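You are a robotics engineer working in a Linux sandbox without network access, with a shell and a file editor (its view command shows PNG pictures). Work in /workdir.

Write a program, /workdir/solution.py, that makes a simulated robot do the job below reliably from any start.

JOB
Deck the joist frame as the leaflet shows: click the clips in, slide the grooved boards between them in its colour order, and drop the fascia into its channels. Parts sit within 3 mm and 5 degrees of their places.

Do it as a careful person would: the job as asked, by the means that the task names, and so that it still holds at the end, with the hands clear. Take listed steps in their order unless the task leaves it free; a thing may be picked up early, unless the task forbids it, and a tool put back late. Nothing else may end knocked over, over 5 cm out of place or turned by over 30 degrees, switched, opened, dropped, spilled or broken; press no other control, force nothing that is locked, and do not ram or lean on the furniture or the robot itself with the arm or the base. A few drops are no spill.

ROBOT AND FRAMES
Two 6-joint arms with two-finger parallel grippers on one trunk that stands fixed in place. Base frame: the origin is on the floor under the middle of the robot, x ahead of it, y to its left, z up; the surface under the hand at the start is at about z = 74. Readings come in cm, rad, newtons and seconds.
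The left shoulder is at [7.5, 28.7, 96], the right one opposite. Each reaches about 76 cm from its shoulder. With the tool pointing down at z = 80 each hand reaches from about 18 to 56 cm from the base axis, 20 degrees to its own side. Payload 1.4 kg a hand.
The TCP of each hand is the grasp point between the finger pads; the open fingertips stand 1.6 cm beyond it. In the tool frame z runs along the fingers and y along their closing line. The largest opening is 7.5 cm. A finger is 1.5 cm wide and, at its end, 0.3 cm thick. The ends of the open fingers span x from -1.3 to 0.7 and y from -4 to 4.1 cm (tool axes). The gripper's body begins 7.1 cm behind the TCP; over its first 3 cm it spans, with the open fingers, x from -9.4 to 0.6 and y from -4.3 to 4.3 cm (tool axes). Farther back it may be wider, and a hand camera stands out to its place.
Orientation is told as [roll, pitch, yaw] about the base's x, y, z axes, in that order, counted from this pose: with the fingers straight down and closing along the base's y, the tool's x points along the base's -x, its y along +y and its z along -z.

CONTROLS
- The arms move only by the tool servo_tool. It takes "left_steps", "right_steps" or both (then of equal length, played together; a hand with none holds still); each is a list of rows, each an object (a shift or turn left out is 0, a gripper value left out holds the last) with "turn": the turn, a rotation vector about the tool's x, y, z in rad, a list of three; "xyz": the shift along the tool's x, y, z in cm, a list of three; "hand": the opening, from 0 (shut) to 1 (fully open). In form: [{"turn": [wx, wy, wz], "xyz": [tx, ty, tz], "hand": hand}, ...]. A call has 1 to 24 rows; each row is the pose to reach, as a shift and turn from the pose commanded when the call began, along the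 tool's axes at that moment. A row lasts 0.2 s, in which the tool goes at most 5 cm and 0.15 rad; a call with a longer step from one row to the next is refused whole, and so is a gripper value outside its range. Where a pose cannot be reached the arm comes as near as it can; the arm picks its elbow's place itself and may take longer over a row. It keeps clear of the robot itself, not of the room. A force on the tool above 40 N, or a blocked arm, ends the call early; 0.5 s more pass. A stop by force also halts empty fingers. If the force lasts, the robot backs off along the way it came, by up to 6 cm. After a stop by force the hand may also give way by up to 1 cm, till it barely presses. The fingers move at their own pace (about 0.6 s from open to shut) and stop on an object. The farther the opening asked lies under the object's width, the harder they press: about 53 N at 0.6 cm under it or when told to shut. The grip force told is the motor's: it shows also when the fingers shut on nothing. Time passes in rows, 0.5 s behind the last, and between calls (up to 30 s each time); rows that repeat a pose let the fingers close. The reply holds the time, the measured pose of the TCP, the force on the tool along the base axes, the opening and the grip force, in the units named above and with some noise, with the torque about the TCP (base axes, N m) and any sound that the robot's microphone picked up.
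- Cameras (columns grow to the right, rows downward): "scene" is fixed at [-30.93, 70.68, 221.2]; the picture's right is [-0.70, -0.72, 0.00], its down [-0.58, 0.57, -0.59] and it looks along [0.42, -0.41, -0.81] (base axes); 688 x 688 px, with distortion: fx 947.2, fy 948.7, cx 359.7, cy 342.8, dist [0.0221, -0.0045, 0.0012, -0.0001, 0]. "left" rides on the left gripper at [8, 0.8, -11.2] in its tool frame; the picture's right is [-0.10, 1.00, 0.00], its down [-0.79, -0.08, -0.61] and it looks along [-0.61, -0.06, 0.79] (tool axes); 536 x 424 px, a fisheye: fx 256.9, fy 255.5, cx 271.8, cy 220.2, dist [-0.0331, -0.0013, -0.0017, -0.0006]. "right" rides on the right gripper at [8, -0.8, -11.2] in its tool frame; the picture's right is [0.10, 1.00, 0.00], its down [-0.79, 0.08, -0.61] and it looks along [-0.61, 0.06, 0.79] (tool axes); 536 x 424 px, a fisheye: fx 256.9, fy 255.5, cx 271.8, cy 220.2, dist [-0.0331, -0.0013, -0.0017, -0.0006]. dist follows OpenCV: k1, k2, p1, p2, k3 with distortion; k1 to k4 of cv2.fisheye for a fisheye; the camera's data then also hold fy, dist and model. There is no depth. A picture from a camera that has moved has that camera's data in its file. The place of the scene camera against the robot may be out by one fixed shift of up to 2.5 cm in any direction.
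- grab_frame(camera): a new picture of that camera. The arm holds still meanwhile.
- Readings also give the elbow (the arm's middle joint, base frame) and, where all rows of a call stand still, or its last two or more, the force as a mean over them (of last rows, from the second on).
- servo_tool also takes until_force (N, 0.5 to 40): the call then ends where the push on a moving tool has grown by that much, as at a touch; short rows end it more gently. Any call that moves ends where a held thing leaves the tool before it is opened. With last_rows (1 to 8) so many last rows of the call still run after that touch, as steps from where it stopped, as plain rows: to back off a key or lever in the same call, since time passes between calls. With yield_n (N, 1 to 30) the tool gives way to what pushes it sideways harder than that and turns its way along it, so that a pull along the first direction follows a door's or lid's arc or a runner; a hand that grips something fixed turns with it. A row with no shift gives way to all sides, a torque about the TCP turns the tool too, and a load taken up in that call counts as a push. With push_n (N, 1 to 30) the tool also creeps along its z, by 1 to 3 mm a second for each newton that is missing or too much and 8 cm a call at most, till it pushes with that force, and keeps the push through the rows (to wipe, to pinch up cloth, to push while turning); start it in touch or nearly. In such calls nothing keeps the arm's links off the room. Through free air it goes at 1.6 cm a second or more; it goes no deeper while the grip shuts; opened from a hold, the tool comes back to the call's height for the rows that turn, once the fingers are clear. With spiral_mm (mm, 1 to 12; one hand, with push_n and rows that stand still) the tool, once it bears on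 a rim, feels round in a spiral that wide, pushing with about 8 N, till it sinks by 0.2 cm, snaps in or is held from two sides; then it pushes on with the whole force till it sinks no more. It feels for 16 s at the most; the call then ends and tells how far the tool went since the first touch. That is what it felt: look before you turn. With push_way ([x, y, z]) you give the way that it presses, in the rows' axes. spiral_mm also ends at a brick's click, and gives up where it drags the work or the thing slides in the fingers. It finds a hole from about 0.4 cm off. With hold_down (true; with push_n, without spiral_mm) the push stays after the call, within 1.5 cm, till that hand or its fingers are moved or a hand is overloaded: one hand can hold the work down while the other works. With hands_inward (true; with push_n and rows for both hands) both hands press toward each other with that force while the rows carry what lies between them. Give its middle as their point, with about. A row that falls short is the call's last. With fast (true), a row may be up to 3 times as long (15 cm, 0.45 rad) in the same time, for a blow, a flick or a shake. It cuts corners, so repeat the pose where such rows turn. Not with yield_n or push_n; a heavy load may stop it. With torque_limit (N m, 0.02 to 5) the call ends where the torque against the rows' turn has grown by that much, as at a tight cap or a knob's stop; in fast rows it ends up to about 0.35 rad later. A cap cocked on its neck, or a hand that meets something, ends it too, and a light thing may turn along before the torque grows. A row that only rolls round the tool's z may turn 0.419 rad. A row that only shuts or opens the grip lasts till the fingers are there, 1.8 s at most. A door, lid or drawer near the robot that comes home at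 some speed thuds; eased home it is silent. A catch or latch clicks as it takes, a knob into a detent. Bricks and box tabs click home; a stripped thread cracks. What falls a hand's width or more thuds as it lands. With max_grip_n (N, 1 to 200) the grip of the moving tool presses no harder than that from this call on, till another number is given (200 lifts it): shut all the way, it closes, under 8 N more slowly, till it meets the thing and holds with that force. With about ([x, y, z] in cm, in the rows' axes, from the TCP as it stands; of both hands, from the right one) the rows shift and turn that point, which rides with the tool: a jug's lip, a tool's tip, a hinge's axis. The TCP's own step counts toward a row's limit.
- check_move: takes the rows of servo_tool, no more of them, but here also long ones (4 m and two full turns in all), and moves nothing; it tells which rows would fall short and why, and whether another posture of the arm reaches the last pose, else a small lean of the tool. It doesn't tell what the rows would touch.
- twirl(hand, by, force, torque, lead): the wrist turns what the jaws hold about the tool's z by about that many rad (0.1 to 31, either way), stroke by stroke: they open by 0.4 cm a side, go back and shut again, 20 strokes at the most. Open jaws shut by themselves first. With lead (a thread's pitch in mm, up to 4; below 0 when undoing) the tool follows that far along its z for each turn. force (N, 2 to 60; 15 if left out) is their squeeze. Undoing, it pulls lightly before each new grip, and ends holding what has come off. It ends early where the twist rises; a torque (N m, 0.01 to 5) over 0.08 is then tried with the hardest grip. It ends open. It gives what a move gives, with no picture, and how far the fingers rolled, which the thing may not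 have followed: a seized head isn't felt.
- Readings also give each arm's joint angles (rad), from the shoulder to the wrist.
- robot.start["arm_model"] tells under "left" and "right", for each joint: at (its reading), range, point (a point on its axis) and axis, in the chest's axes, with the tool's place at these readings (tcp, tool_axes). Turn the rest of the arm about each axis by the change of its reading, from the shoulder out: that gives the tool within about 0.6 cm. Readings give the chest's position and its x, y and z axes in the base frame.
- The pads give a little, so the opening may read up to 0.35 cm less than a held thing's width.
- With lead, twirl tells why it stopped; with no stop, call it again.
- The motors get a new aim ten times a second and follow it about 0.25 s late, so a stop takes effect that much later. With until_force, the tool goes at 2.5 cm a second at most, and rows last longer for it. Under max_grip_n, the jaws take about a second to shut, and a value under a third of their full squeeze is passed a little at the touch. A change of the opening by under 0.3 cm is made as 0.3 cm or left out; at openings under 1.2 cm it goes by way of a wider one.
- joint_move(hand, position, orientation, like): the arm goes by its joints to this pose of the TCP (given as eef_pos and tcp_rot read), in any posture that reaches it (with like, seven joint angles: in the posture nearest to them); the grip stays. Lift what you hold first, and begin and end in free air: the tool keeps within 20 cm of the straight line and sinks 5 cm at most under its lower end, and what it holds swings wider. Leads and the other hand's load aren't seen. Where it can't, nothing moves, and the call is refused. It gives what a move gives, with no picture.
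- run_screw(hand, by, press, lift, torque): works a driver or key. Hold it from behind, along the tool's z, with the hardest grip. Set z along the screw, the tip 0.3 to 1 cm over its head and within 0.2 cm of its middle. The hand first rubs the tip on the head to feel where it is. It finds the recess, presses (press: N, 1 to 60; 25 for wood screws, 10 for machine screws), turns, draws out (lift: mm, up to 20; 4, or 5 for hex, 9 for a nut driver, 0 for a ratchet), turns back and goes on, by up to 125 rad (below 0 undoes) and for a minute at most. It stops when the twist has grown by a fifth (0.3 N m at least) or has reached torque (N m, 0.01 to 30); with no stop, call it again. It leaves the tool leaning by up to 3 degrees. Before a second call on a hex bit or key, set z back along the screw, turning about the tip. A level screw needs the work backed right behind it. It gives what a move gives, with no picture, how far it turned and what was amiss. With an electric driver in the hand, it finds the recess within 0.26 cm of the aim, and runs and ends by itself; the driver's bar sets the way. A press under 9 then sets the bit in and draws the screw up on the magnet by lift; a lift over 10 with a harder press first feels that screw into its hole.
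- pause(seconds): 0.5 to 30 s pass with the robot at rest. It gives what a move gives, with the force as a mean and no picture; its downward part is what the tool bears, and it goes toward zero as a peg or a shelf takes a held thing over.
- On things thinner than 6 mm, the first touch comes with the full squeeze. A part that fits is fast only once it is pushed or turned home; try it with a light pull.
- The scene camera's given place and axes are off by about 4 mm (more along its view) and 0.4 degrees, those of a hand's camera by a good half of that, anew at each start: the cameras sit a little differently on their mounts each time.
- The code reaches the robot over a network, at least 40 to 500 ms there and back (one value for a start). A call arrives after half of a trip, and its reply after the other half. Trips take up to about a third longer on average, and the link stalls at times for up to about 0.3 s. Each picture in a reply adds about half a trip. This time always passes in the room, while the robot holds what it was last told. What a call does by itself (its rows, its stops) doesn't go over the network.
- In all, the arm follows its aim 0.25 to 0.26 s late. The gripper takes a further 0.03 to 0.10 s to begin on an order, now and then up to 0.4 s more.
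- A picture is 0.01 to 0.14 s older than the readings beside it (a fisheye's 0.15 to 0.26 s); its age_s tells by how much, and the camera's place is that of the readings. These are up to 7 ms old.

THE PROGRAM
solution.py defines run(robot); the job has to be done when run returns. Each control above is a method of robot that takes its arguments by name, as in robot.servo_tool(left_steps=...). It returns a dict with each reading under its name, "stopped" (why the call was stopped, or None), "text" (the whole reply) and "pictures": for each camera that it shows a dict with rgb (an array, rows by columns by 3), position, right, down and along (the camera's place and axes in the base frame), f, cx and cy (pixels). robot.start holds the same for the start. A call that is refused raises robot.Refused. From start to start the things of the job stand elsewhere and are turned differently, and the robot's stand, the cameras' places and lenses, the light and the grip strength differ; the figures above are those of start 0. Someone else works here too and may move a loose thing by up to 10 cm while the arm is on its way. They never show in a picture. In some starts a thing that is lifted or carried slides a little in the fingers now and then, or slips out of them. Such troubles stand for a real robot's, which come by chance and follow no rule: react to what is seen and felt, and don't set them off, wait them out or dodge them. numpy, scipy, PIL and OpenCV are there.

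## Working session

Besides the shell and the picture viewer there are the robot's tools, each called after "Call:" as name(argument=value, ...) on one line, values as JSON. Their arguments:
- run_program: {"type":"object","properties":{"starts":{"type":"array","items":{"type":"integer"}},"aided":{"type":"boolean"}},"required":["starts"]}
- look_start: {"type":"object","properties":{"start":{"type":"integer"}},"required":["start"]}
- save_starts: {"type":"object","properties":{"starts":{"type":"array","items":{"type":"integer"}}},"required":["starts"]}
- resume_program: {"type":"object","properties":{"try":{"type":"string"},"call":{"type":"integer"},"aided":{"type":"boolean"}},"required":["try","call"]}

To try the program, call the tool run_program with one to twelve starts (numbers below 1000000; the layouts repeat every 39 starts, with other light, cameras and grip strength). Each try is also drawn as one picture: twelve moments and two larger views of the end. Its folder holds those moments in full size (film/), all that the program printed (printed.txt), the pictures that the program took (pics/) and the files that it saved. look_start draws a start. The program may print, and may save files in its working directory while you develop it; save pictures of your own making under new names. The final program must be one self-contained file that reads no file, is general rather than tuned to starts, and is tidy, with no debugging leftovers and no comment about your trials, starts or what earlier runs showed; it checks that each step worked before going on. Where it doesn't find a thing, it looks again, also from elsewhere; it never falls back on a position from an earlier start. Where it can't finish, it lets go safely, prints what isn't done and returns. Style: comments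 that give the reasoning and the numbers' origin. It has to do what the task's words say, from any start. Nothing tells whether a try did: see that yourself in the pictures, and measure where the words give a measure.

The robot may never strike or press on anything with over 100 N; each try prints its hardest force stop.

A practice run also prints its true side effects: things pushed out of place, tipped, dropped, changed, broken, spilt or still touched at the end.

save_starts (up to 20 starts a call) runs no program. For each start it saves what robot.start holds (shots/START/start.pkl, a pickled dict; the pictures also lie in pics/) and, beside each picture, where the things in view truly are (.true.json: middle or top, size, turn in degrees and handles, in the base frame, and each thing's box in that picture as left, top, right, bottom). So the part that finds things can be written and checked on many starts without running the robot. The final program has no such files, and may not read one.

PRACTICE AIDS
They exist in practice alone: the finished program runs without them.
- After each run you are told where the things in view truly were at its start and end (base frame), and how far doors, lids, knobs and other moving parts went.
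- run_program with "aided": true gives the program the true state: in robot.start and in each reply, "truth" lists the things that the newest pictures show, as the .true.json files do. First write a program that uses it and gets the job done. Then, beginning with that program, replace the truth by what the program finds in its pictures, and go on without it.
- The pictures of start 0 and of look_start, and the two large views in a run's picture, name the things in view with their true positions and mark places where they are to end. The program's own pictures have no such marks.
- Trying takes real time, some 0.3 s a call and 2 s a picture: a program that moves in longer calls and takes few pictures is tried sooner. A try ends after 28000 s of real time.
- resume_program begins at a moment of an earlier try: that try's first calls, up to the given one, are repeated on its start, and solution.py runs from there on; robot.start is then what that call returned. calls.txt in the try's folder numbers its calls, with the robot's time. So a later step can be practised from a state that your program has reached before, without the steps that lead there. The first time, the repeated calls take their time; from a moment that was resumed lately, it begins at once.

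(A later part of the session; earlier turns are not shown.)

```bash
cd /workdir && cat src/70_porter.py src/65_watch.py
```

```text
# ---------------------------------------------------------------------------
# Picking up and setting down the long parts
# ---------------------------------------------------------------------------

# The table round the frame, less 3 cm at its edges, and the strip before the frame that the boards are fed along.
BENCH = ((-25.5, 12.5), (-46, 37), (-FRAME_HEIGHT, 0))
FEED_STRIP = ((-25, -10), (-9.2, 9.2), (-FRAME_HEIGHT, 5))
SPOTS = [shift(x, y, -FRAME_HEIGHT) @ spin(yaw=yaw)
         for x in range(-24, 12, 3) for y in range(-42, 37, 3) for yaw in range(0, 180, 30)]
DRAG_GAP = 2.0


def grasp(behind, depth, lean):
    """Tool pose in a long thing's axes: across its width, with the fingertips this deep under its top."""
    return tool_at((-behind, 0, -depth), lean) @ inv(FINGERTIP)


class Porter:
    """Brings a board or the fascia into a hand that can also do what comes next with it.

    `grasps` are (cost, tool pose in the thing's axes); a way is a hand and the index of a grasp.
    """

    def __init__(self, room, thing, grasps):
        self.room, self.thing, self.grasps = room, thing, grasps
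        self.gap = thing.size[1] + 1.3
        self.barred = []  # (hand, tool pose) that the arm fell short of
        self.all_ways = [(hand, k) for hand in room.hands for k in range(len(grasps))]
        self.hand = self.held = self.origin = self.watcher = None

    def ways(self, places, among=None, flips=(0, 180), but=()):
        """The ways that can hold the thing in all these places and lift it off the first: {way: (cost, flip)}."""
        found = {}
        for hand, k in self.all_ways if among is None else among:
            cost, tool = self.grasps[k]
            for flip in flips:
                tools = [place @ spin(yaw=flip) @ tool for place in places]
                tools.append(shift(z=4) @ tools[0])
                if any(other is hand and norm((T - tools[0])[:3, 3]) < 3 and norm(rotvec(inv(T) @ tools[0])) < 0.3
                       for other, T in self.barred):
                    continue
                strain = 0
                for T in tools:
                    strain += hand.strain(T) / len(tools)
                    if strain == np.inf:
                        break
                else:
                    spare = min(self.room.clearance(hand, T, self.gap, (self.thing, *but)) for T in tools)
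                    if spare > 0.4 and (but or self.room.in_sight(hand, shift(z=3) @ tools[0], self.thing, places[0]) > 0.6):
                        found[hand, k] = min(found.get((hand, k), (np.inf,)), (cost + strain + 3 * max(0, 2 - spare), flip))
        return found

    def room_round(self, spot, keep_clear=()):
        """How far the thing, lying there, is from all else; 0 if it is off the table."""
        room = self.room
        outline = apply(spot, self.thing.shape().points) * (1, 1, 0) + (0, 0, TABLE + 1)
        if distance_to_box(outline, room.frame, BENCH).max() > 0:
            return 0
        return min(distance_to_box(outline, T, box).min() for T, box in room.obstacles(self.thing) + [(room.frame, box) for box in keep_clear])

    def relocate(self, onward, keep_clear=()):
        """Move the thing to a spot nearby with 2.5 cm of room all round, from which one of the `onward` ways can take it with ease."""
        thing, options = self.thing, []
        here = self.ways([thing.T])
        spots = [self.room.frame @ shift(z=thing.size[2]) @ spot for spot in SPOTS] if here else []
        for extra, spot in sorted(((0.15 * norm((spot - thing.T)[:2, 3]), spot) for spot in spots), key=lambda pair: pair[0]):
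            if len(options) > 400 or (options and extra > min(option[0] for option in options) - 1):
                break
            if self.room_round(spot, keep_clear) < 2.5:
                continue
            after = [cost + onward[way][0] - min(onward.values())[0] for way, (cost, _) in self.ways([spot], onward).items()]
            for way, (cost, flip) in self.ways([spot], here).items() if after else ():
                turn = norm(rotvec(inv(thing.T) @ spot @ spin(yaw=flip - here[way][1])))
                options.append((extra + turn + min(after) + cost + here[way][0] - min(here.values())[0], way, spot @ spin(yaw=flip)))
        if not options:
            return self.drag()
        _, way, spot = min(options, key=lambda option: option[0])
        print('RELOCATE', self.thing.name, way[0].side, way[1], _, show(inv(self.room.frame) @ spot))  #DBG
        self.pick(way, here[way][1])
        self.put(spot)

    def drag(self):
        """Where the fingers cannot get astride a board, their tips draw it out by its top."""
        room, thing, options = self.room, self.thing, []
        tools = [(hand, tool_at(thing.T[:3, 3], lean, yaw) @ shift(-0.26, 0, -1.79))
                 for hand in room.hands for lean in (30, 15, 0, -15, -25) for yaw in (-60, -30, 0, 30, 60)]

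        def cost(hand, T):
            spare = room.clearance(hand, T, DRAG_GAP, [thing])
            return hand.strain(T) + max(0, 2 - spare) if spare > 0.3 else np.inf

        tools = [(cost(hand, T) + cost(hand, shift(z=3) @ T), hand, T) for hand, T in tools if thing.size == BOARD]
        tools = [tool for tool in tools if tool[0] < np.inf]
        for length, angle in itertools.product((4, 6, 9) if tools else (), np.radians(range(0, 360, 30))):
            way = length * np.array([np.cos(angle), np.sin(angle), 0])
            rooms = [self.room_round(pose(part * way) @ thing.T) for part in (0, 0.25, 0.5, 0.75, 1)]
            if rooms[-1] > 1.5 and min(rooms) > min(rooms[0], 1) - 0.1:
                after = min(self.ways([pose(way) @ thing.T]).values(), default=(np.inf,))[0]
                options += [(after + 0.15 * length + first + cost(hand, pose(way) @ T), hand, T, way) for first, hand, T in tools]
        total, hand, tool, way = min(options, key=lambda option: option[0], default=(np.inf, None, None, None))
        if total == np.inf:
            raise Setback(f'no hand can move the {thing.name} to a better place')
        print('DRAG', hand.side, total, show(tool @ pose(R=DOWN)), way)  #DBG
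        tool = inv(thing.T) @ tool
        room.travel(hand, shift(z=3) @ thing.T @ tool, DRAG_GAP)
        room.sight(hand, thing)
        hand.settle(shift(z=1) @ thing.T @ tool, 0.3, 2, 0.3)
        # A command 1.2 cm too deep presses with 3 to 7 N, several times the board's weight.
        hand.slide(((thing.T @ tool - hand.pose)[2, 3] - 1.2) * UP, pace=0.8)
        hand.slide(way, pace=0.8)
        hand.slide(((pose(way) @ thing.T @ tool - hand.pose)[:3, 3]) * (1, 1, 0), pace=0.8)
        hand.slide(6 * UP, pace=1.5)
        thing.T = None

    def fetch(self, onward):
        """Pick the thing up in one of the `onward` ways, if need be after moving it; gives that way's flip."""
        for _ in range(3):
            self.room.find(self.thing)
            here = self.ways([self.thing.T], onward)
            if here:
                way = min(here, key=lambda way: here[way][0] + onward[way][0])
                print('FETCH', self.thing.name, way[0].side, way[1], here[way], onward[way])  #DBG
                self.pick(way, here[way][1])
                return onward[way][1]
            self.relocate(onward)
        raise Setback(f'the {self.thing.name} lies out of reach')

    def pick(self, way, flip):
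        room, thing = self.room, self.thing
        hand, tool = way[0], self.grasps[way[1]][1]
        thing.T = thing.T @ spin(yaw=flip)
        astride = -(tool @ FINGERTIP)[2, 3]
        room.travel(hand, hand.drawn_in(shift(z=astride + 4) @ thing.T @ tool), self.gap)
        room.sight(hand, thing)
        # Line up 1 cm over its top, then come down astride it.
        for _ in range(2):
            hand.settle(shift(z=astride + 1) @ thing.T @ tool, 0.15, above=0.4)
            room.sight(hand, thing)
            if norm((thing.T @ tool - hand.pose)[:2, 3]) < 0.3:
                break
        hand.settle(thing.T @ tool, 0.3, 2, 0.25)
        if norm((thing.T @ tool - hand.pose)[:3, 3]) > 0.9:
            if hand.told('out of reach'):
                self.barred.append((hand, thing.T @ tool))
            hand.slide(5 * UP, pace=1.5)
            raise Setback(f'the fingers do not get astride the {thing.name}')
        held = inv(hand.pose) @ thing.T
        print('  grasp off', show(inv(held) @ inv(tool)))  #DBG
        hand.grip(0)
        self.hand, self.held, self.origin = hand, between_pads(held), thing.T
        thing.T = None
        if abs(hand.gap - thing.size[1]) > 0.6:
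            self.let_go()
            raise Setback(f'the fingers missed the {thing.name}')
        hand.load, hand.cargo = thing.size[1], apply(self.held, corners(thing.box))
        hand.slide(3 * UP, pace=1.2, rest=0)

    def tool(self, place):
        """Where the tool is when the held thing is at this place."""
        return place @ inv(self.held)

    def place(self):
        return self.hand.pose @ self.held

    def shifted(self, x=0.0, y=0.0, z=0.0):
        """The hand's command, shifted along the frame's axes."""
        return pose(self.room.frame[:3, :3] @ (x, y, z)) @ self.hand.aim

    def post_watcher(self, places):
        self.watcher = Watcher(self.room, self.hand, self.thing)
        self.watcher.choose_post(places, [self.tool(place) for place in places], self.gap)
        self.watcher.take_post(self.place())

    def watch(self, slacks=(NARROW, WIDE), lane=None):
        """Have the watcher measure the held thing; that also takes up the hand's error and any slide in the fingers."""
        T = self.watcher.measure(self.place(), slacks, lane)
        if T is None:
            raise Setback(f'the {self.thing.name} does not show in the fingers')
        self.held = inv(self.hand.pose) @ T

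    def carry(self, place):
        """Bring the held thing here, with its underside passing 3 cm over all else."""
        hand = self.hand
        hang = self.tool(place)[2, 3] - place[2, 3] + self.thing.size[2]
        self.room.travel(hand, hand.drawn_in(self.tool(place)), height=CLEAR + 0.5 + hang)

    def put(self, spot):
        self.carry(shift(z=3) @ spot)
        self.hand.settle(self.tool(shift(z=1) @ spot), 0.4, 2, 0.3)
        # The arm hangs back by half a centimetre; a command 0.8 cm too deep sets the thing down with about 1 N.
        self.hand.slide((spot[2, 3] - (self.hand.pose @ self.held)[2, 3] - 0.8) * UP, pace=0.6)
        print('  put', show(inv(spot) @ self.hand.pose @ self.held))  #DBG
        self.thing.rest_at(self.hand.pose @ self.held)
        self.let_go()

    def let_go(self):
        self.hand.grip(self.gap)
        self.hand.slide(5 * UP, pace=1.5)

    def unload(self):
        """After a setback: put what is still in the hand back where it came from."""
        if self.hand and self.hand.load:
            self.put(self.origin)


# ---------------------------------------------------------------------------
# One hand watches the other's work
# ---------------------------------------------------------------------------

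WATCH_GAP = 1.5  # nearly shut, the watcher's fingers hide least
# Tool poses from which to watch: frame x, distance to the work's side, height over the frame, lean, turn to the work.
POSTS = list(itertools.product(range(-22, 3, 4), (15, 19, 23), (13, 17, 21), (20, 35), (0, 20, 40, 60)))
# How far a held thing may be from where the readings put it (cm and degrees): after a short move, and after a
# long one or a slide in the fingers.
NARROW, WIDE = (0.15, 0.2, 0.2, 0.5, 1, 0.7), (0.5, 0.5, 0.6, 1, 2.5, 1.5)


class Watcher:
    """The idle hand's camera. The working hand's own is blind to the far end of a long part, and cannot tell
    where it is to a millimetre; part and frame in one picture from the side do.
    """

    def __init__(self, room, worker, thing):
        self.room, self.worker, self.hand, self.thing = room, worker, room.other(worker), thing
        self.post = None

    def blocks(self, camera, tool, gap, lane=None):
        return [(inv(camera) @ tool, hand_boxes(gap)),
                (inv(camera) @ self.room.frame, self.room.fittings(lane) + FRAME_SOLIDS)]

    def choose_post(self, places, tools, gap):
        """Find the post with the best sight of the thing at these places, well clear of the worker at these tool poses."""
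        room, hand, thing = self.room, self.hand, self.thing
        view = hand.view(hand.first_picture, WATCH_GAP)
        side = (inv(room.frame) @ places[0])[1, 3]
        rated = []
        for x, y, z, lean, yaw in POSTS:
            T = room.frame @ tool_at((x, side - hand.mirror * y, z), lean, hand.mirror * yaw)
            camera, merit = T @ hand.mount, np.inf
            if not view.sees(view.project(apply(inv(camera), [place[:3, 3] for place in places]))).any():
                continue
            view.blocks = []
            frame = room.frame_edges(camera).outline(view, inv(camera) @ room.frame)[2].sum()
            for place, tool in zip(places, tools):
                view.blocks = self.blocks(camera, tool, gap)
                before = inv(camera) @ place
                seen = view.shows(apply(before, box_outline(thing.size, before).points)).mean()
                ends = view.shows(apply(before, corners(thing.box))).reshape(2, 4).any(1).mean()
                # Accuracy goes with what is in sight, both ends above all, and with nearness; a flat view blurs the top.
                way = (camera - place)[:3, 3]
                merit = min(merit, seen * ends * np.sqrt(frame) * min(way[2] / norm(way), 0.7) / norm(way))
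            rated.append((merit, T))
        for merit, T in sorted(rated, key=lambda post: -post[0]):
            own = np.vstack([apply(T, corners(box)) for box in hand_boxes(WATCH_GAP)])
            apart = min(min(distance_to_box(own, tool, box).min() for box in hand_boxes(gap)) for tool in tools)
            apart = min([apart] + [distance_to_box(apply(tool, corners(box)), T, mine).min()
                                   for tool in tools for box in hand_boxes(gap) for mine in hand_boxes(WATCH_GAP)])
            if apart > 4 and hand.strain(T) < 1.5 and room.clearance(hand, T, WATCH_GAP) > 2.5:
                print(f'POST {merit:.3f} apart {apart:.1f}', (inv(room.frame) @ T)[:3, 3] - (0, side, 0), 'lean', round(np.degrees(np.arccos(-T[2, 2]))), 'yaw', round(heading(T @ pose(R=DOWN))))  #DBG
                self.post = T
                return
        raise Setback(f'the {hand.side} hand finds no place to watch from')

    def take_post(self, load=None):
        """Go to the post and fix its pose by the frame, once: the work will hide most of that. `load` is the thing's pose."""
        room, hand = self.room, self.hand
        room.go(hand, self.post, WATCH_GAP)
        view = hand.look()
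        view.blocks = self.blocks(hand.camera, self.worker.pose, self.worker.gap)[:1]
        if load is not None:
            view.blocks.append((inv(hand.camera) @ load, [grown(self.thing.box, 0.8)]))
        if not room.sight_frame(hand, view):
            raise Setback('the frame does not show')

    def measure(self, guess, slacks, lane=None):
        """The thing's pose, or None if it is not about there."""
        room, hand, thing = self.room, self.hand, self.thing
        view = hand.look()
        view.blocks, fits = self.blocks(hand.camera, self.worker.pose, self.worker.gap, lane), []
        for slack in slacks:
            fits.append(track(view, thing, inv(hand.camera) @ guess, slack))
            print(f'   watch {fits[-1].share:.2f}/{fits[-1].count} off {show(inv(guess) @ hand.camera @ fits[-1].T)}')  #DBG
        # Each wider slack has to explain the picture clearly better.
        fit = fits[np.argmax([fit.hits() * 0.93 ** k for k, fit in enumerate(fits)])]
        LOG[-1].update(held=fit.T, size=thing.size, blocks=view.blocks, camera=hand.camera, guess=guess, slack=slack, frame=room.frame, fittings=room.fittings(), name=thing.name)  #DBG
        return hand.camera @ fit.T if fit.share > 0.6 and fit.count > 30 else None
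```

```bash
cd /workdir && cat src/75_boards.py src/60_clips.py
```

```text
# ---------------------------------------------------------------------------
# Boards
# ---------------------------------------------------------------------------

LANES = (6.4, 0.0, -6.4)
NOSE = shift(BOARD[0] / 2, 0, -BOARD[2])  # amid the lower edge of a board's leading end
# Where a board's nose is (frame x): before the near joist, before the far one, safely on that, and at its clips' wings.
NOSE_NEAR, NOSE_FAR, NOSE_LEDGE, NOSE_FED = -7.3, 2.0, 3.35, 3.7
GRASPED = 15.5  # held this far behind its nose, it gets there while the fingers are still short of the other boards
BOARD_GRASPS = [(abs(lean - 22) / 10, grasp(GRASPED - BOARD[0] / 2, 2.0, lean)) for lean in range(0, 50, 5)]
# Nearer its middle a board is easier to get at, but it must then be put down and taken anew.
SPARE_GRASPS = [(2, grasp(behind, 2.0, lean)) for behind in (3.5, 0) for lean in (0, 15, 30, 45)]
NEAR_WINGS = -JOIST_X - 1.3
# Forward and sideways, row by row. The arm gives about 1 cm for 3 N, so a nose that is held up bears
# on the clips lightly enough to slide while it is swept twice across the 6 mm in which they catch it.
WRIGGLE = [(0.05 * row, 0.8 * np.sin(row * np.pi / 4)) for row in range(1, 17)] + [(1.2, 0), (1.6, 0), (1.7, 0)]
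PUSH_GAP = 3.4  # both fingers bear on the board's end, between its grooves


def pushing(lean):
    """Tool pose, from the top edge of a board's tail, at which the fingers touch it with their tips 1.7 cm deep."""
    tool = tool_at((0, 0, -1.7), lean) @ inv(FINGERTIP)
    knuckle, root = apply(tool, FINGER_OUTLINES[1][0][1:] * np.array([1, 0, 1]))
    return shift(-max(knuckle[0], np.interp(0, (knuckle[2], root[2]), (knuckle[0], root[0])))) @ tool


class Decker:
    """Feeds a board into its lane and pushes it against the back stop."""

    def __init__(self, room, board, lane):
        self.room, self.board, self.lane = room, board, lane
        self.porter = Porter(room, board, BOARD_GRASPS + SPARE_GRASPS)

    def place(self, nose, above=0.0, rise=0.0):
        """The board with its nose here, rising towards it by this angle."""
        return self.room.frame @ shift(nose, self.lane, above) @ spin(pitch=-rise) @ inv(NOSE)

    def pusher(self, lean, short, above=0.0):
        """Tool pose that touches the tail of the board while that is this far short of home."""
        return self.place(STOP_X - BOARD[0] - short, above) @ shift(BOARD[0] / 2) @ pushing(lean)

    def pushing_leans(self, hand):
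        """What each lean costs. At 40 degrees the fingers' front edges stand upright; with less they press down on the tail."""
        costs, fed = {}, STOP_X - NOSE_FED
        for lean in range(0, 50, 5):
            poses = [self.pusher(lean, fed + 2, 4), self.pusher(lean, fed + 1), self.pusher(lean, -1.5)]
            if all(hand.reaches(T, 0.7) and self.room.clearance(hand, T, PUSH_GAP, ['frame']) > 0.8 for T in poses):
                costs[lean] = hand.strain(poses[-1]) + abs(lean - 35) / 10
        return costs

    def feeding_ways(self):
        """The ways to feed the board in, each with the cost of pushing it home with the same hand."""
        pushes = {hand: min(self.pushing_leans(hand).values(), default=np.inf) for hand in self.room.hands}
        among = [(hand, k) for hand in self.room.hands for k in range(len(BOARD_GRASPS)) if pushes[hand] < np.inf]
        ways = self.porter.ways([self.place(NOSE_NEAR), self.place(NOSE_FED)], among, (0,), ['frame'])
        fed = {way: self.place(NOSE_FED + 1, 3) @ BOARD_GRASPS[way[1]][1] for way in ways}
        return {way: (cost + pushes[way[0]], flip) for way, (cost, flip) in ways.items() if way[0].reaches(fed[way], 0.7)}

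    def nose(self, back=0.0):
        """The held board's nose, or a point this far back from it: along the lane, off its middle and over the joists."""
        T = inv(self.room.frame @ shift(y=self.lane)) @ self.porter.place() @ NOSE @ shift(-back)
        if not back: print('  nose', show(T))  #DBG
        return T[:3, 3]

    def pivoted(self, T, R):
        """A command turned by R (frame axes) about the lane's middle on the near joist."""
        pivot = self.room.frame @ shift(-JOIST_X - 1, self.lane)
        return pivot @ R @ inv(pivot) @ T

    def line_up(self):
        porter, hand = self.porter, self.porter.hand
        for _ in range(3):
            hand.settle(porter.tool(self.place(NOSE_NEAR, 0.6)), 0.15, 2, 0.15, 0.012, porter.held @ NOSE)
            porter.watch()
            if np.all(np.abs(self.nose() - (NOSE_NEAR, 0, 0.6)) < (0.3, 0.2, 0.25)):
                break

    def advance(self, nose):
        """Slide on to here, 3 cm at a time; tells whether it went. It slides so lightly that a hand that lags is held up."""
        for _ in range(4):
            start = self.nose()[0]
            step = min(nose - start, 3)
            if step < 0.8:
                break
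            self.porter.hand.follow([self.porter.shifted(step)], pace=1)
            if self.nose()[0] - start < step / 2 - 0.4:
                return False
        return True

    def enter_near(self):
        """The joist stands 6 mm proud of the clips: up to their wings, down onto that ledge, and wriggle in."""
        porter, hand = self.porter, self.porter.hand
        touch, down = NEAR_WINGS + 0.15 - self.nose()[0], self.nose()[2] + 0.6
        hand.follow([porter.shifted(touch), porter.shifted(touch, 0, -down)], pace=0.6)
        porter.watch()
        if not -0.5 < self.nose()[2] < 0.7:  # it has missed the ledge, or hangs on the wings
            return False
        # The wings pass 2 mm over the grooves' lower lips, so the nose must bear on the ledge. It is turned down
        # for that, since a tail that is pressed under the joist's level would lever the clips out.
        nose, tail = (self.nose(back)[2] for back in (0, GRASPED))
        dip = np.degrees(np.clip((nose - tail) / GRASPED, 0, 0.04)) + 0.5
        middle = porter.place() @ NOSE @ shift(-GRASPED)
        start = shift(z=-np.clip(1.5 * tail, -0.4, 0.7)) @ middle @ spin(pitch=dip) @ inv(middle) @ hand.aim
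        hand.send([start] * 2 + [pose(self.room.frame[:3, :3] @ (x, y, 0)) @ start for x, y in WRIGGLE])
        return self.nose()[0] > NEAR_WINGS + 1.1 and self.advance(NOSE_FAR)

    def steer(self, rise):
        """Turn the board along its lane, rising by this angle; tells whether it is between the near clips at all."""
        porter, hand = self.porter, self.porter.hand
        for _ in range(3):
            porter.watch(lane=self.lane)
            # Higher, it rides on top of the wings; further back, it has slid in the fingers instead.
            if self.nose()[2] > 1.2 or self.nose()[0] < NOSE_FAR - 4.5:
                return False
            miss = pose(R=(spin(pitch=-rise) @ inv(porter.place()) @ self.room.frame)[:3, :3])
            print('  miss', show(miss))  #DBG
            if norm(rotvec(miss)[1:]) < 0.015:
                break
            hand.follow([self.pivoted(hand.aim, miss)], pace=0.3)
        return True

    def reach_ledge(self):
        """Bring the nose over the far joist's edge, raised by half of the angle at which the near clips would bind."""
        if not self.steer(1.8):
            return False
        for _ in range(2):
            if self.nose()[0] < NOSE_LEDGE:
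                self.porter.hand.follow([self.porter.shifted(NOSE_FED + 0.3 - self.nose()[0])], pace=0.6)
                self.porter.watch(lane=self.lane)
        if self.nose()[0] < NOSE_LEDGE: print('! ledge missed', self.nose())  #DBG
        return True

    def thread(self):
        """One go at getting the nose through the near clips and onto the far joist; tells whether it worked."""
        porter, hand = self.porter, self.porter.hand
        self.line_up()
        outside, through = porter.shifted(-0.5), False
        try:
            through = self.enter_near() and self.reach_ledge() and 'pop' not in hand.sounds
        finally:
            # Straight back first: lifted in its lane, the board would lever the clips out.
            # A pull bends the wrist and raises the nose until it binds, so that is turned down beforehand.
            if hand.load and not through:
                print('! back out', self.board.name, self.nose())  #DBG
                back = porter.shifted(self.room.frame[:3, 0] @ (outside - hand.aim)[:3, 3] - 0.5) @ inv(hand.aim)
                dipped = self.pivoted(hand.aim, spin(pitch=2 * (self.nose()[0] > -JOIST_X)))
                hand.follow([dipped, back @ dipped, outside], pace=1)
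        if 'pop' in hand.sounds:
            raise Setback('a clip has come unclicked')
        return through

    def release(self):
        """A hand that trails its command would jump on opening and swing the board, so the command first comes back to it."""
        porter, hand = self.porter, self.porter.hand
        self.room.laid[self.lane] = STOP_X - self.nose()[0]
        hand.slide((hand.reading - hand.aim)[:3, 3] * (0.5, 0.7, 0), pace=1, rest=0)
        hand.grip(BOARD[1] + 0.6)
        hand.follow([porter.shifted(-2, 0, 4.5 + (hand.reading - hand.aim)[2, 3])], gap=porter.gap, pace=1.5)

    def feed(self):
        room, porter = self.room, self.porter
        porter.fetch(self.feeding_ways())
        hand, hover = porter.hand, self.place(NOSE_NEAR - 2, 3)
        porter.carry(hover)
        view = hand.look()
        view.blocks = [(inv(hand.mount) @ porter.held, [grown(self.board.box, 0.5)])]
        room.sight_frame(hand, view)
        porter.post_watcher([hover, self.place(NOSE_FED)])
        porter.watch()
        if not any(self.thread() for _ in range(7)):
            raise Setback(f'the {self.board.name} does not go between the clips')
        room.loose.remove(self.board)
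        self.release()

    def sight_laid(self):
        """Measure the board in its lane: notes how far it is from home, and gives its pose."""
        room = self.room
        slacks = [(0.4, 0.06, 0.06, 0.2, 0.2, 0.3), (2, 0.1, 0.1, 1, 1, 1.5)]
        T = self.porter.watcher.measure(self.place(STOP_X - room.laid[self.lane]), slacks, self.lane)
        if T is None:
            raise Setback(f'the {self.board.name} does not show in its lane')
        print('  laid', show(inv(room.frame @ shift(y=self.lane)) @ T @ NOSE))  #DBG
        room.laid[self.lane] = STOP_X - (inv(room.frame) @ T @ NOSE)[0, 3]
        return T

    def guide_in(self, lying):
        """Take a caught board anew, by the very end of its tail, and wriggle its nose between the far clips."""
        porter, hand = self.porter, self.porter.hand
        tool = porter.tool(lying @ shift(-0.6))
        hand.move(shift(z=3.5) @ tool, gap=porter.gap)
        hand.settle(tool, 0.15, 3, 0.25)
        hand.grip(0)
        if abs(hand.gap - BOARD[1]) > 0.6:
            return porter.let_go()
        porter.held = inv(hand.pose) @ lying
        try:
            if self.nose()[0] < NOSE_LEDGE:
                self.reach_ledge()
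            self.steer(0)
            touch = NOSE_FED - self.nose()[0]
            hand.send([porter.shifted(touch + x, 0.7 * y) for x, y in WRIGGLE])
        finally:
            self.release()

    def push_home(self):
        """Let go, the board lies flat and turns freely, so the far clips' tapered fins can centre its nose."""
        room, porter, hand = self.room, self.porter, self.porter.hand
        leans = self.pushing_leans(hand)
        tool = functools.partial(self.pusher, min(leans, key=leans.get, default=35))

        def short():
            return (inv(room.frame) @ (tool(0) - hand.pose))[0, 3]

        entered, pushes, caught = STOP_X - JOIST_X, 0, False  # how short of home it is once its nose is past the tapers
        for _ in range(8):
            room.go(hand, tool(room.laid[self.lane] + 2, 4), PUSH_GAP, height=0)
            lying = self.sight_laid()
            astray = abs((inv(room.frame) @ lying @ NOSE)[1, 3] - self.lane)
            # Wood against wood, the watcher may be 4 mm out; a board that looks that near after two pushes is home as well.
            if pushes and room.laid[self.lane] < (HOME if pushes == 1 else 0.55):
                room.laid[self.lane] = 0
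                return
            if pushes or caught: print('! push again', room.laid[self.lane])  #DBG
            # The fins' tips catch a nose that is 3 mm off the middle.
            if room.laid[self.lane] > entered + 0.7 and (caught or astray > 0.22):
                print('! guide in', room.laid[self.lane], astray)  #DBG
                self.guide_in(lying)
                caught = False
                continue
            hand.settle(tool(room.laid[self.lane] + 1.0), 0.3, 2, 0.3)
            caught = room.laid[self.lane] > entered
            if caught:
                hand.follow([porter.shifted(short() - room.laid[self.lane] + 2.5, 0, 0.15)], pace=0.35)
                caught = short() > entered
            if not caught:
                # A command 1.5 cm beyond the stop presses with about 4 N; a second push is twice as hard.
                hand.slide((tool(-3 if pushes else -1.5) - hand.pose)[:3, 3], pace=0.8)
                pushes += 1
            room.laid[self.lane] = np.clip(short(), 0, room.laid[self.lane])
            hand.move(tool(room.laid[self.lane] + 1.0), pace=3, rest=0)
        raise Setback(f'the {self.board.name} stops short of the back stop')

    def reclick(self):
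        """A pop tells that one of the lane's clips has let go, but not which; a push does the others no harm."""
        room, hand = self.room, self.porter.hand
        if hand and 'pop' in hand.sounds:
            for x, y in SLOTS:
                if abs(y - self.lane) < BOARD[1]:
                    # The fingertips are nearly as wide as the gap between two boards, so they keep to its open side.
                    aside = sum(0.15 * np.sign(y - lane) for lane in room.laid if abs(y - lane) < BOARD[1])
                    room.tamp(np.array([x, y + aside, CLIP_TOP + 0.1]), 22)
            hand.sounds.clear()

    def lay(self):
        self.reclick()
        if self.lane not in self.room.laid:
            self.room.review()
            Facer(self.room).clear_strip()
            self.feed()
        else:
            self.room.withdraw()
            self.porter.watcher.take_post()
        self.push_home()
        self.reclick()


# ---------------------------------------------------------------------------
# Clips
# ---------------------------------------------------------------------------

# The fingertips pinch the fin just above the wings, which end 1.34 cm up, and a little before its middle.
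CLIP_GRIP, CLIP_GAP = (-0.35, 0, 1.5), 1.7
CLIP_LEANS = range(10, 55, 5)
SLOTS = [(x, y) for x in (JOIST_X, -JOIST_X) for y in SLOT_YS]  # the leaflet's order: far joist first
# The tenon has about a millimetre of play, as much as the arm's aim strays. After a miss, aim off by that.
AIMS_OFF = np.array([(0, 0), (0.12, 0), (0.18, 0), (0.1, 0.1), (0.1, -0.1), (-0.05, 0)])


def clip_grasp(place, lean, above=0.0):
    return place @ shift(z=above) @ tool_at(CLIP_GRIP, lean) @ inv(FINGERTIP)


def between_pads(T):
    """A held thing's pose in tool axes as the pads leave it: centred, and turned about the closing line only."""
    return shift(T[0, 3], 0, T[2, 3]) @ spin(pitch=np.degrees(np.arctan2(T[0, 2], T[2, 2])))


def facing_away(T):
    """Of a symmetric thing's two headings, the one that points away from the robot."""
    return T @ spin(yaw=180) if T[0, 0] < 0 else T


class Clipper:
    """Takes clips from the holder by their fins and clicks them into the joists."""

    def __init__(self, room):
        self.room = room
        self.hand = self.held = self.origin = self.target = None
        self.failures = []  # (hand, slot) for each clip that did not click

    def slot_pose(self, slot):
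        return self.room.frame @ shift(*slot)

    def seat_pose(self, seat):
        return facing_away(self.room.holder.T @ shift(*seat))

    def grips(self, place, on):
        """The (hand, lean) pairs that can stand over this place `on` holder or frame and at it, with what each costs."""
        room, costs = self.room, {}
        for hand, lean in itertools.product(room.hands, CLIP_LEANS):
            low = clip_grasp(place, lean)
            if room.clearance(hand, low, CLIP_GAP, [on]) > 1.2 and hand.reaches(low) and hand.reaches(shift(z=3.5) @ low) and \
                    (on == 'frame' or room.in_sight(hand, shift(z=1.5) @ low, on, on.T) > 0.75):
                # Much lean flattens the camera's view, a stretched arm is soft, and far across it crowds the other.
                costs[hand, lean] = abs(lean - 28) / 10 + hand.strain(low) + 0.1 * max(0, hand.mirror * place[1, 3] - 5)
                if on == 'frame':  # the robot judges the command, which a press takes far back towards its body
                    pressed = hand.as_true(hand.bent(hand.as_read(low), (inv(low) @ place)[:3, 3], [24])[0])
                    costs[hand, lean] += max(0, 1.5 - hand.off_body(pressed, 0))
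        return costs

    def route(self, slot):
        """The next hop (source, hand, lean, target) of a clip on its way to this slot.

        Where no hand reaches both ends, the clip is first stood loose in a free slot, there to be taken anew.
        """
        room = self.room
        free = {s: self.grips(self.slot_pose(s), 'frame') for s in SLOTS if s not in room.clicked}
        for hand, spot in self.failures:
            free[spot] = {grip: cost + 4 * (grip[0] is hand) for grip, cost in free[spot].items()}
        if room.parked:
            sources = {('slot', s): free[s] for s in room.parked}
        else:
            room.find(room.holder)
            sources = {('seat', s): self.grips(self.seat_pose(s), room.holder) for s in room.holder.seats}

        def hops(first, second):
            return [(first[grip] + second[grip], grip) for grip in first if grip in second]

        options = []
        for source, grips in sources.items():
            options += [(cost, source, *grip, slot) for cost, grip in hops(grips, free[slot])]
            for relay in free:
                onward = [cost for cost, _ in hops(free[relay], free[slot])]
                if relay != slot and relay not in room.parked and onward:
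                    extra = min(onward) + (5 if relay[0] == slot[0] else 9)
                    options += [(cost + extra, source, *grip, relay) for cost, grip in hops(grips, free[relay])]
        if not options:
            raise Setback('no hand can bring a clip to its slot')
        return min(options, key=lambda option: option[0])[1:]

    def take(self, source, hand, lean):
        """Pull a clip out of the holder or a slot, and note its pose in tool axes."""
        room, (kind, spot) = self.room, source

        def place():
            return self.seat_pose(spot) if kind == 'seat' else self.slot_pose(spot) @ shift(z=0.1)

        def sight():
            if kind == 'seat':
                room.sight(hand, room.holder)
            elif not room.sight_frame(hand, hand.look()):
                raise Setback('the frame does not show')

        room.travel(hand, hand.drawn_in(clip_grasp(place(), lean, 5 if kind == 'seat' else 4)), CLIP_GAP)
        sight()
        # Line up 0.8 cm over the fin's top, then come down astride it.
        for _ in range(2):
            hand.settle(clip_grasp(place(), lean, 1.8), 0.15, above=0.3)
            sight()
            if norm((clip_grasp(place(), lean) - hand.pose)[:2, 3]) < 0.25:
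                break
        hand.settle(clip_grasp(place(), lean), 0.25, 3, 0.2)
        print('  grasp off', show(inv(place()) @ hand.pose @ FINGERTIP))  #DBG
        hand.grip(0)
        if not 0.35 < hand.gap < 0.9:
            self.let_go(hand)
            raise Setback('the fingers missed the fin')
        self.hand, self.held, self.origin = hand, between_pads(inv(hand.pose) @ place()), hand.pose
        print('  held', show(self.held), 'tip', show(inv(self.held) @ FINGERTIP))  #DBG
        hand.load, hand.cargo = hand.gap, np.zeros((0, 3))
        (room.holder.seats if kind == 'seat' else room.parked).remove(spot)
        hand.slide(3 * UP, pace=0.9, rest=0)

    def let_go(self, hand):
        hand.grip(CLIP_GAP)
        hand.slide(3 * UP - hand.pose[:3, 2], pace=1.5)

    def sight_held(self, place):
        """Picture of frame and held clip: corrects the hand and the clip's pose in it, and gives that from this place."""
        hand = self.hand
        view, guess = hand.look(), inv(hand.mount) @ self.held
        fit = refine(view, silhouette(view, guess, CLIP_PARTS), guess, (0.12, 0.03, 0.12, 0.5, 2, 0.5), (5, 3, 2, 2))
        print(f'   clip {fit.share:.2f}/{fit.count} moved {show(inv(guess) @ fit.T)}')  #DBG
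        if fit.share > 0.6:
            self.held = hand.mount @ fit.T
        view.cover(apply(inv(hand.mount) @ self.held, corners(CLIP_BOX)), 2)
        if not self.room.sight_frame(hand, view):
            raise Setback('the frame does not show')
        return self.offset(place)

    def offset(self, place):
        print('  clip at', show(inv(place) @ self.hand.pose @ self.held))  #DBG
        return (inv(place) @ self.hand.pose @ self.held)[:3, 3]

    def set(self, slot, click):
        """Stand the held clip in a slot, and push it home if it is to stay there."""
        room, hand = self.room, self.hand
        room.travel(hand, hand.drawn_in(self.slot_pose(slot) @ shift(z=4.5) @ inv(self.held)), height=CLEAR + 4)
        self.sight_held(self.slot_pose(slot))
        hover = shift(z=CLIP_TENON + 0.45) @ inv(self.held)
        aim, swerve = hand.aimed_off(self.slot_pose(slot) @ hover, self.held, 0), 0
        for aim_off in AIMS_OFF:
            place = self.slot_pose(slot) @ shift(*(aim_off - 0.7 * swerve))
            for _ in range(4):
                hand.come_down(aim)
                off = self.sight_held(place)
                aim = hand.aimed_off(place @ shift(z=CLIP_TENON + 0.45) @ inv(self.held), self.held, 0.02)
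                if norm(off[:2] / (0.12, 0.09)) < 1 and off[2] < CLIP_TENON + 0.9:
                    break
            # Unclicked, the clip stands 0.2 cm high. On the rim, this command makes a push of about 5 N.
            hand.slide(-(off[2] + 0.1) * UP, pace=0.5)
            landed = self.offset(place)
            if landed[2] < 0.7:
                break
            swerve = (landed - off)[:2]  # it will do much the same next time
            print('! rim')  #DBG
            hand.slide(2.5 * UP, pace=1, rest=0)
        else:
            raise Setback('the clip does not find its slot')
        hand.sounds.clear()
        for force in (22, 30):  # it takes 15 to 18 N
            if click and 'snap' not in hand.sounds:
                hand.press(self.held[:3, 3], force)
        self.let_go(hand)
        (room.clicked if 'snap' in hand.sounds else room.parked).append(slot)

    def fit(self, slot):
        for _ in range(4):
            if not (self.hand and self.hand.load):
                source, hand, lean, self.target = self.route(slot)
                print('HOP', source, hand.side, lean, self.target)  #DBG
                self.take(source, hand, lean)
            if not self.hand.reaches(self.slot_pose(self.target) @ shift(z=2) @ inv(self.held), 0.5):
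                free = [s for s in SLOTS if s not in self.room.clicked + self.room.parked]
                self.target = min(free, key=lambda s: self.hand.strain(self.slot_pose(s) @ shift(z=2) @ inv(self.held)))
            self.set(self.target, self.target == slot)
            if slot in self.room.clicked:
                self.failures = []
                return
            if self.target == slot:
                self.failures.append((self.hand, slot))
        raise Setback('the clip does not click')

    def put_back(self):
        if self.hand and self.hand.load:
            self.room.travel(self.hand, shift(z=4) @ self.origin, height=CLEAR + 4)
            self.hand.settle(shift(z=1) @ self.origin)
            self.let_go(self.hand)
```

```bash
cd /workdir && sed -n 272,302p src/40_hand.py; sed -n 1,30p src/50_room.py; cat src/30_parts.py; cat plan.py
```

```text
            view.cover(apply(to_camera, corners(((0, 0.7), (y, y + 1.6), (-14, -6.5)))))
        return view

    def look(self, masked=True):
        """A picture taken at rest: it is a quarter of a second old, so a swinging hand would be misplaced."""
        for _ in range(3):
            picture = self.robot.grab_frame(camera=self.side)['pictures'][self.side]
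            moved = norm((self.reading @ self.given_mount)[:3, 3] - picture['position'])
            if moved < 0.22:
                break
            print('   swinging', moved)  #DBG
            self.note(self.robot.pause(seconds=0.5))
        view = self.view(picture, self.gap) if masked else View(picture, self.table_colour)
        LOG.append(dict(side=self.side, picture=picture, reading=self.reading, pose=self.pose, mount=self.mount, white=self.table_colour, gap=self.gap, t=self.reply['time_s'], truth=getattr(self.robot, 'truth', None)))  #DBG
        print(f'   pic {len(LOG) - 1} {self.side}')  #DBG
        return view

    def calibrate(self):
        """The camera sits some 2 mm off its given place; its view of the open fingers tells how."""
        view = self.look(masked=False)
        # Turned about the camera, so that the slack stays a shift of 2 mm and a turn of 0.2 degrees.
        shape = finger_shape(self.mirror, self.gap)
        shape.points = shape.points - self.mount[:3, 3]
        to_eye = pose(self.mount[:3, 3])
        fit = search(view, shape, inv(self.mount) @ to_eye, (0.2, 0.2, 0.2, 0.2, 0.2, 0.2), radius=10)
        print('calib', self.side, fit.share, fit.count, show(to_eye @ inv(fit.T)))  #DBG
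        if fit.share > 0.6:
            self.mount = to_eye @ inv(fit.T)
        return fit.share > 0.6


# ---------------------------------------------------------------------------
# The work place: what is where
# ---------------------------------------------------------------------------

# Tool poses (x, y, z, lean) of the left hand from which its camera overlooks the table; the right
# hand's are their mirror images. An idle hand waits further out, so that the other can reach across the middle.
LOOKOUTS = [(31, 27, 102, 22), (25, 27, 102, 0), (36, 10, 102, 22), (38, 40, 100, 25), (26, 8, 102, 0), (28, 22, 90, -15)]
ASIDE = (28, 45, 102, 15)
# The fascia, 7.5 cm high, is the tallest thing on the table; fingers and load pass 2.5 cm over it.
CLEAR = TABLE + 10
TABLE_TOP = ((-30, 24), (-52, 41), (-8, 6))  # in frame axes; what lies further off belongs to other work


class Room:
    """Both hands and all that they have seen. The frame is screwed down, so it anchors every pose."""

    def __init__(self, robot):
        self.left, self.right = self.hands = Hand(robot, 'left'), Hand(robot, 'right')
        self.frame = None
        self.holder = Thing('clip holder', (10, 16, 2), WOOD, (-0.05, 0.19, 0.33))
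        self.fascia = Thing('fascia', (25.6, 1.6, 7.5), LIGHT, (0.55, 0.0, 0.0))
        self.grey = Thing('grey board', BOARD, WARM, (-0.05, 0.06, 0.09), spread=0.05)
        self.beige = Thing('beige board', BOARD, WOOD, (0.15, 0.18, 0.37))
        self.red = Thing('red board', BOARD, RED, (-0.8, 0.65, 0.28), spread=0.18)
        self.loose = [self.fascia, self.red, self.holder, self.beige, self.grey]  # the plainest to see first
        self.holder.seats = list(HOLDER_SEATS)
        self.parked = []                  # slots in which a clip stands loose
        self.clicked = []                 # slots in which a clip is home
        self.laid = {}                    # lanes with a board, and how far it is from home

# ---------------------------------------------------------------------------
# The kit's measures, taken from pictures of it from several sides
# ---------------------------------------------------------------------------

TABLE = 74.0
# Frame axes: origin on the joists' top amid the eight slots, x towards the back stop, y to the left.
FRAME_HEIGHT = 5.0
JOIST_X, JOIST_HALF = 5.0, 1.91
SLOT_YS = (9.6, 3.2, -3.2, -9.6)
SLOT_HALF = (0.8, 0.3)
RAIL_IN, RAIL_OUT, RAIL_FRONT, RAIL_BACK = 11.52, 13.67, -8.55, 10.45
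STOP_X, STOP_TOP = 8.55, 2.9
FRAME_BOXES = [((-10.65, RAIL_BACK), (-RAIL_OUT, RAIL_OUT), (-FRAME_HEIGHT, 0)),
               ((-8.5, RAIL_BACK), (-RAIL_IN, RAIL_IN), (0, STOP_TOP))]
FRAME_SOLIDS = [((x - JOIST_HALF, x + JOIST_HALF), (-RAIL_IN, RAIL_IN), (-FRAME_HEIGHT, 0)) for x in (-JOIST_X, JOIST_X)] + \
               [((RAIL_FRONT, RAIL_BACK), y, (-FRAME_HEIGHT, 0)) for y in ((-RAIL_OUT, -RAIL_IN), (RAIL_IN, RAIL_OUT))] + \
               [((STOP_X, RAIL_BACK), (-RAIL_IN, RAIL_IN), (-FRAME_HEIGHT, STOP_TOP))]
LEAFLET_BOX = ((17, 35), (-34, 16), (-FRAME_HEIGHT, 22))  # it stands behind the frame and leans away
# The robot's own platform and shoulders, in base axes, with the margin that it keeps from them.
ROBOT_BOXES = [((-15, 16), (-45.5, 45.5), (TABLE, 90))] + [((0, 10.5), (y - 4.5, y + 4.5), (90, 104)) for y in (-30, 30)]
BOARD, GROOVE = (17.0, 5.6, 2.5), (-1.57, -0.82)  # the grooves' heights count from the board's top
HOME = 0.15  # a board counts as home this near the back stop: half of what the job allows
# Holder axes: origin amid its top, x along the clips' fins.
HOLDER_SEATS = [(x, y) for x in (-2.5, 2.5) for y in (5.7, 1.9, -1.9, -5.7)]
# Clip axes: origin where the fin stands on the wood, x along the fin.
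CLIP_TOP, CLIP_TENON = 2.45, 1.2
CLIP_BOX = ((-1.3, 1.3), (-0.95, 0.95), (-CLIP_TENON, CLIP_TOP))


def prism(plan, heights):
    """Corners of an upright prism whose plan is mirrored about x and y."""
    return np.array([(a * x, b * y, z) for x, y in plan for a in (1, -1) for b in (1, -1) for z in heights])


CLIP_PARTS = [prism([(0.77, 0.29)], (-CLIP_TENON, 0)),          # tenon
              prism([(0.81, 0.34), (1.3, 0.1)], (0, CLIP_TOP)),  # fin
              prism([(0.55, 0.94), (1.3, 0.6)], (1.14, 1.34))]   # wings


def clip_solids(x, y, z=0.0):
    """Boxes round a standing clip's fin and wings, with 1.5 mm to spare."""
    return [((x - 1.45, x + 1.45), (y - 0.45, y + 0.45), (z - 0.2, z + CLIP_TOP + 0.15)),
            ((x - 1.45, x + 1.45), (y - 1.1, y + 1.1), (z + 0.95, z + 1.55))]


def laid_box(lane, short, spare=0.0):
    """The box round a board that lies in a lane, this far short of the back stop."""
    return grown(((STOP_X - short - BOARD[0], STOP_X - short), (lane - BOARD[1] / 2, lane + BOARD[1] / 2), (0, BOARD[2])), spare)


def frame_shape(extra_solids=(), extra_edges=()):
    edges = list(extra_edges)
    for x in (-JOIST_X, JOIST_X):
        for s in (-1, 1):
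            edges.append(((x + s * JOIST_HALF, -RAIL_IN, 0), (x + s * JOIST_HALF, RAIL_IN, 0), (-s, 0, 0), 30))
            for y in SLOT_YS:
                dx, dy = s * SLOT_HALF[0], s * SLOT_HALF[1]
                edges.append(((x - 0.6, y + dy, 0), (x + 0.6, y + dy, 0), (0, s, 0), 4))
                edges.append(((x + dx, y - 0.1, 0), (x + dx, y + 0.1, 0), (s, 0, 0), 1))
    for s in (-1, 1):
        inner, outer = s * RAIL_IN, s * RAIL_OUT
        edges += [((RAIL_FRONT, outer, 0), (RAIL_BACK, outer, 0), (0, -s, 0), 30),
                  ((-3, inner, 0), (3, inner, 0), (0, s, 0), 10),
                  ((RAIL_FRONT, inner, 0), (-7, inner, 0), (0, s, 0), 3),
                  ((RAIL_FRONT, inner, 0), (RAIL_FRONT, outer, 0), (1, 0, 0), 5),
                  ((STOP_X, inner, STOP_TOP), (RAIL_BACK, inner, STOP_TOP), (0, -s, 0), 3)]
    edges.append(((STOP_X, -RAIL_IN, STOP_TOP), (STOP_X, RAIL_IN, STOP_TOP), (1, 0, 0), 24))
    return Shape(edges, WOOD, FRAME_SOLIDS + list(extra_solids))


def blackness(colours):
    """1 for the clips' colour, which has under half of the table's brightness and none of the wood's hue."""
    green, red, _ = np.moveaxis(shade(colours), -1, 0)
    return np.clip((-0.45 - green) / 0.3, 0, 1) * (red < 0.35)


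class Thing:
    """A loose box on the table. Its axes start amid its top; `T` is where it was last seen.

    `colour` is the shade of its top, and `spread` how far its hue may stray from that.
    """

    def __init__(self, name, size, tint, colour, spread=0.12):
        self.name, self.size, self.tint, self.colour, self.spread = name, size, tint, np.array(colour), spread
        self.box = ((-size[0] / 2, size[0] / 2), (-size[1] / 2, size[1] / 2), (-size[2], 0))
        self.height = TABLE + size[2]
        self.groove = GROOVE if size == BOARD else ()
        self.seats = []  # where clips stand on it
        self.T = None

    @property
    def solids(self):
        return [box for seat in self.seats for box in clip_solids(*seat)]

    def rest_at(self, T):
        self.T = shift(*T[:2, 3], self.height) @ spin(yaw=heading(T))

    def shape(self, seen=None):
        """The top's edges. Given its pose before the camera, those over a side in sight go by brightness."""
        edges, half = [], np.array([self.size[0] / 2, self.size[1] / 2, 0])
        for axis in (0, 1):
            run = half * np.eye(3)[1 - axis]
            for out in (np.eye(3)[axis], -np.eye(3)[axis]):
                edges.append((half * out - run, half * out + run, -out, max(6, int(3 * self.size[1 - axis]))))
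        shape = Shape(edges, self.tint, self.solids)
        if seen is not None:
            ways = inv(seen)[:3, 3] - shape.points
            # The side's height as an angle; 0.008 rad are two pixels.
            shape.tints[self.size[2] * (ways * -shape.bright).sum(1) / (ways ** 2).sum(1) > 0.008] = LIGHT
        return shape

    def likeness(self, colours):
        # The arms' shadows can halve the brightness, but leave the hue alone.
        own = np.exp(-0.5 * norm((shade(colours) - self.colour) / (0.6, self.spread, self.spread), axis=-1) ** 2)
        return np.maximum(own, blackness(colours)) if self.seats else own

    def cues(self):
        """Colours to expect: its own on its top, and black amid each clip."""
        points = self.shape().points
        cues = [(self.likeness, np.vstack([0.4 * points, 0.8 * points]))]
        return cues + [(blackness, np.array([(x, y, CLIP_TOP / 2) for x, y in self.seats]))] * bool(self.seats)

    def shows(self, view, fit):
        """Whether a fit has most of the outline in sight, on edges and round the right colours."""
        ratings = []
        for rate, spots in self.cues():
            spots = apply(fit.T, spots)
            pixels = view.project(spots[view.shows(spots)])
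            ratings.append(np.quantile(rate(sample(view.colour, pixels)), 0.7) if len(pixels) else 0)
        print(f'   {self.name} {fit.share:.2f}/{fit.count} like', np.array(ratings))  #DBG
        return fit.count > 0.55 * len(self.shape().points) and fit.share > 0.75 and min(ratings) > 0.3


# Outline of the open right gripper as its camera sees it (tool axes; the left one is its mirror
# image): per finger the pad's far edge and the outer edge, each from the tip back.
FINGER_OUTLINES = {
    -1: ([(0.26, -3.78, 1.79), (-1.15, -3.75, 1.04), (-4.47, -3.92, -2.98)],
         [(0.58, -4.02, 1.59), (0.60, -4.50, -1.19), (0.52, -6.12, -4.90), (0.35, -6.27, -6.10)]),
    1: ([(0.33, 3.82, 1.73), (-0.75, 3.74, 1.39), (-5.04, 3.97, -3.61)],
        [(0.64, 4.01, 1.44), (0.64, 4.48, -1.20), (0.65, 6.28, -5.55)])}
FULL_GAP = 7.5
FINGERTIP = shift(0.6, 0, 1.6)  # its corner on the camera's side, the lowest point of a leaning finger


def finger_lines(mirror, gap):
    """Per finger: its side (+-1 along the tool's y) and both outlines at this opening."""
    for side, lines in FINGER_OUTLINES.items():
        closing = (0, side * (gap - FULL_GAP) / 2, 0)
        yield side * mirror, [(np.array(line) + closing) * (1, mirror, 1) for line in lines]


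def hand_hull(mirror, gap):
    """Balls (centre in tool axes, radius) round the camera, its bracket, the wrist, the fingers and the body."""
    balls = [(8.8, -0.7 * mirror, -12.3, 2.0), (4, 0, -13, 1.0), (0, 0, -21, 4.5)]
    for s in (-1, 1):
        balls += [(x, s * (gap / 2 + r), z, r) for x, z, r in ((0, 1.3, 0.15), (0.2, -1.2, 0.4), (-2.6, -1.2, 0.4),
                                                               (0, -3.5, 0.8), (-0.6, -5.5, 1.2), (-6, -5.5, 1.2))]
        balls.append((-8.4, s * 3.3, -8, 1.2))
    return np.array(balls)


def hand_boxes(gap):
    """Boxes (tool axes) round the fingers' ends, their roots, the body, the wrist and the camera."""
    tips, roots = gap / 2 + 0.9, gap / 2 + 2.6
    return [((-3.4, 0.9), (-tips, tips), (-1.3, 1.9)), ((-6.5, 0.9), (-roots, roots), (-7, -1.3)),
            ((-9.6, 2), (-5, 5), (-10.5, -6.5)), ((-6, 6), (-6, 6), (-28, -10.5)), ((0, 10.3), (-2.3, 2.3), (-14, -10.6))]


def finger_shape(mirror, gap):
    edges = []
    for side, lines in finger_lines(mirror, gap):
        for line, bright in zip(lines, (-side, side)):
            for a, b in zip(line, line[1:]):
                edges.append((a + 0.1 * (b - a), b - 0.1 * (b - a), (0, bright, 0), 8))
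    return Shape(edges, LIGHT)


from lay import *
import core,time,sys
class R:
    def __init__(s,i): s.start=pickle.load(open(f'shots/{i}/start.pkl','rb'))
def mkroom(i):
    room=Room(R(i)); room.frame=frame_of(i)[0] if i!=38 else shift(53.3,0,79); D=things(i)
    for k,t in dict(grey=room.grey,beige=room.beige,red=room.red,white=room.fascia,clip=room.holder).items(): t.T=D.get(k)
    return room
def lean(T): return round(np.degrees(np.arccos(-T[2,2])))
def fake(p,out):
    def pick(way,flip): out.append(f'{way[0].side[0]}{lean(p.grasps[way[1]][1])}/{way[1]}')
    def put(spot): out.append(f'->{(inv(p.room.frame)@spot)[:2,3].round()}@{heading(spot):.0f}'); p.thing.T=spot
    p.pick,p.put=pick,put
if __name__=='__main__':
  import io,contextlib
  for i in range(39):
    room=mkroom(i); out=[]; t0=time.time()
    with contextlib.redirect_stdout(io.StringIO()):
      try:
        F=Porter(room,room.fascia,FASCIA_GRASPS); fake(F,out)
        goal=F.ways([room.frame@shift(-9.4,0,2.5)@spin(yaw=90),room.frame@shift(-9.4,0,8)@spin(yaw=90)],but=['frame'])
        if distance_to_box(apply(room.fascia.T,room.fascia.shape().points),room.frame,FEED_STRIP).min()<2: out.append('F:'); F.relocate(goal,[FEED_STRIP])
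        for b,l in zip((room.grey,room.beige,room.red),LANES):
            d=Decker(room,b,l); fake(d.porter,out); out.append('|'); d.porter.fetch(d.feeding_ways()); b.T=None
        out.append('| F'); F.fetch(goal)
      except Setback as e: out.append(str(e))
    print(i,room.frame[:2,3],' '.join(out),f'{time.time()-t0:.0f}s')
```

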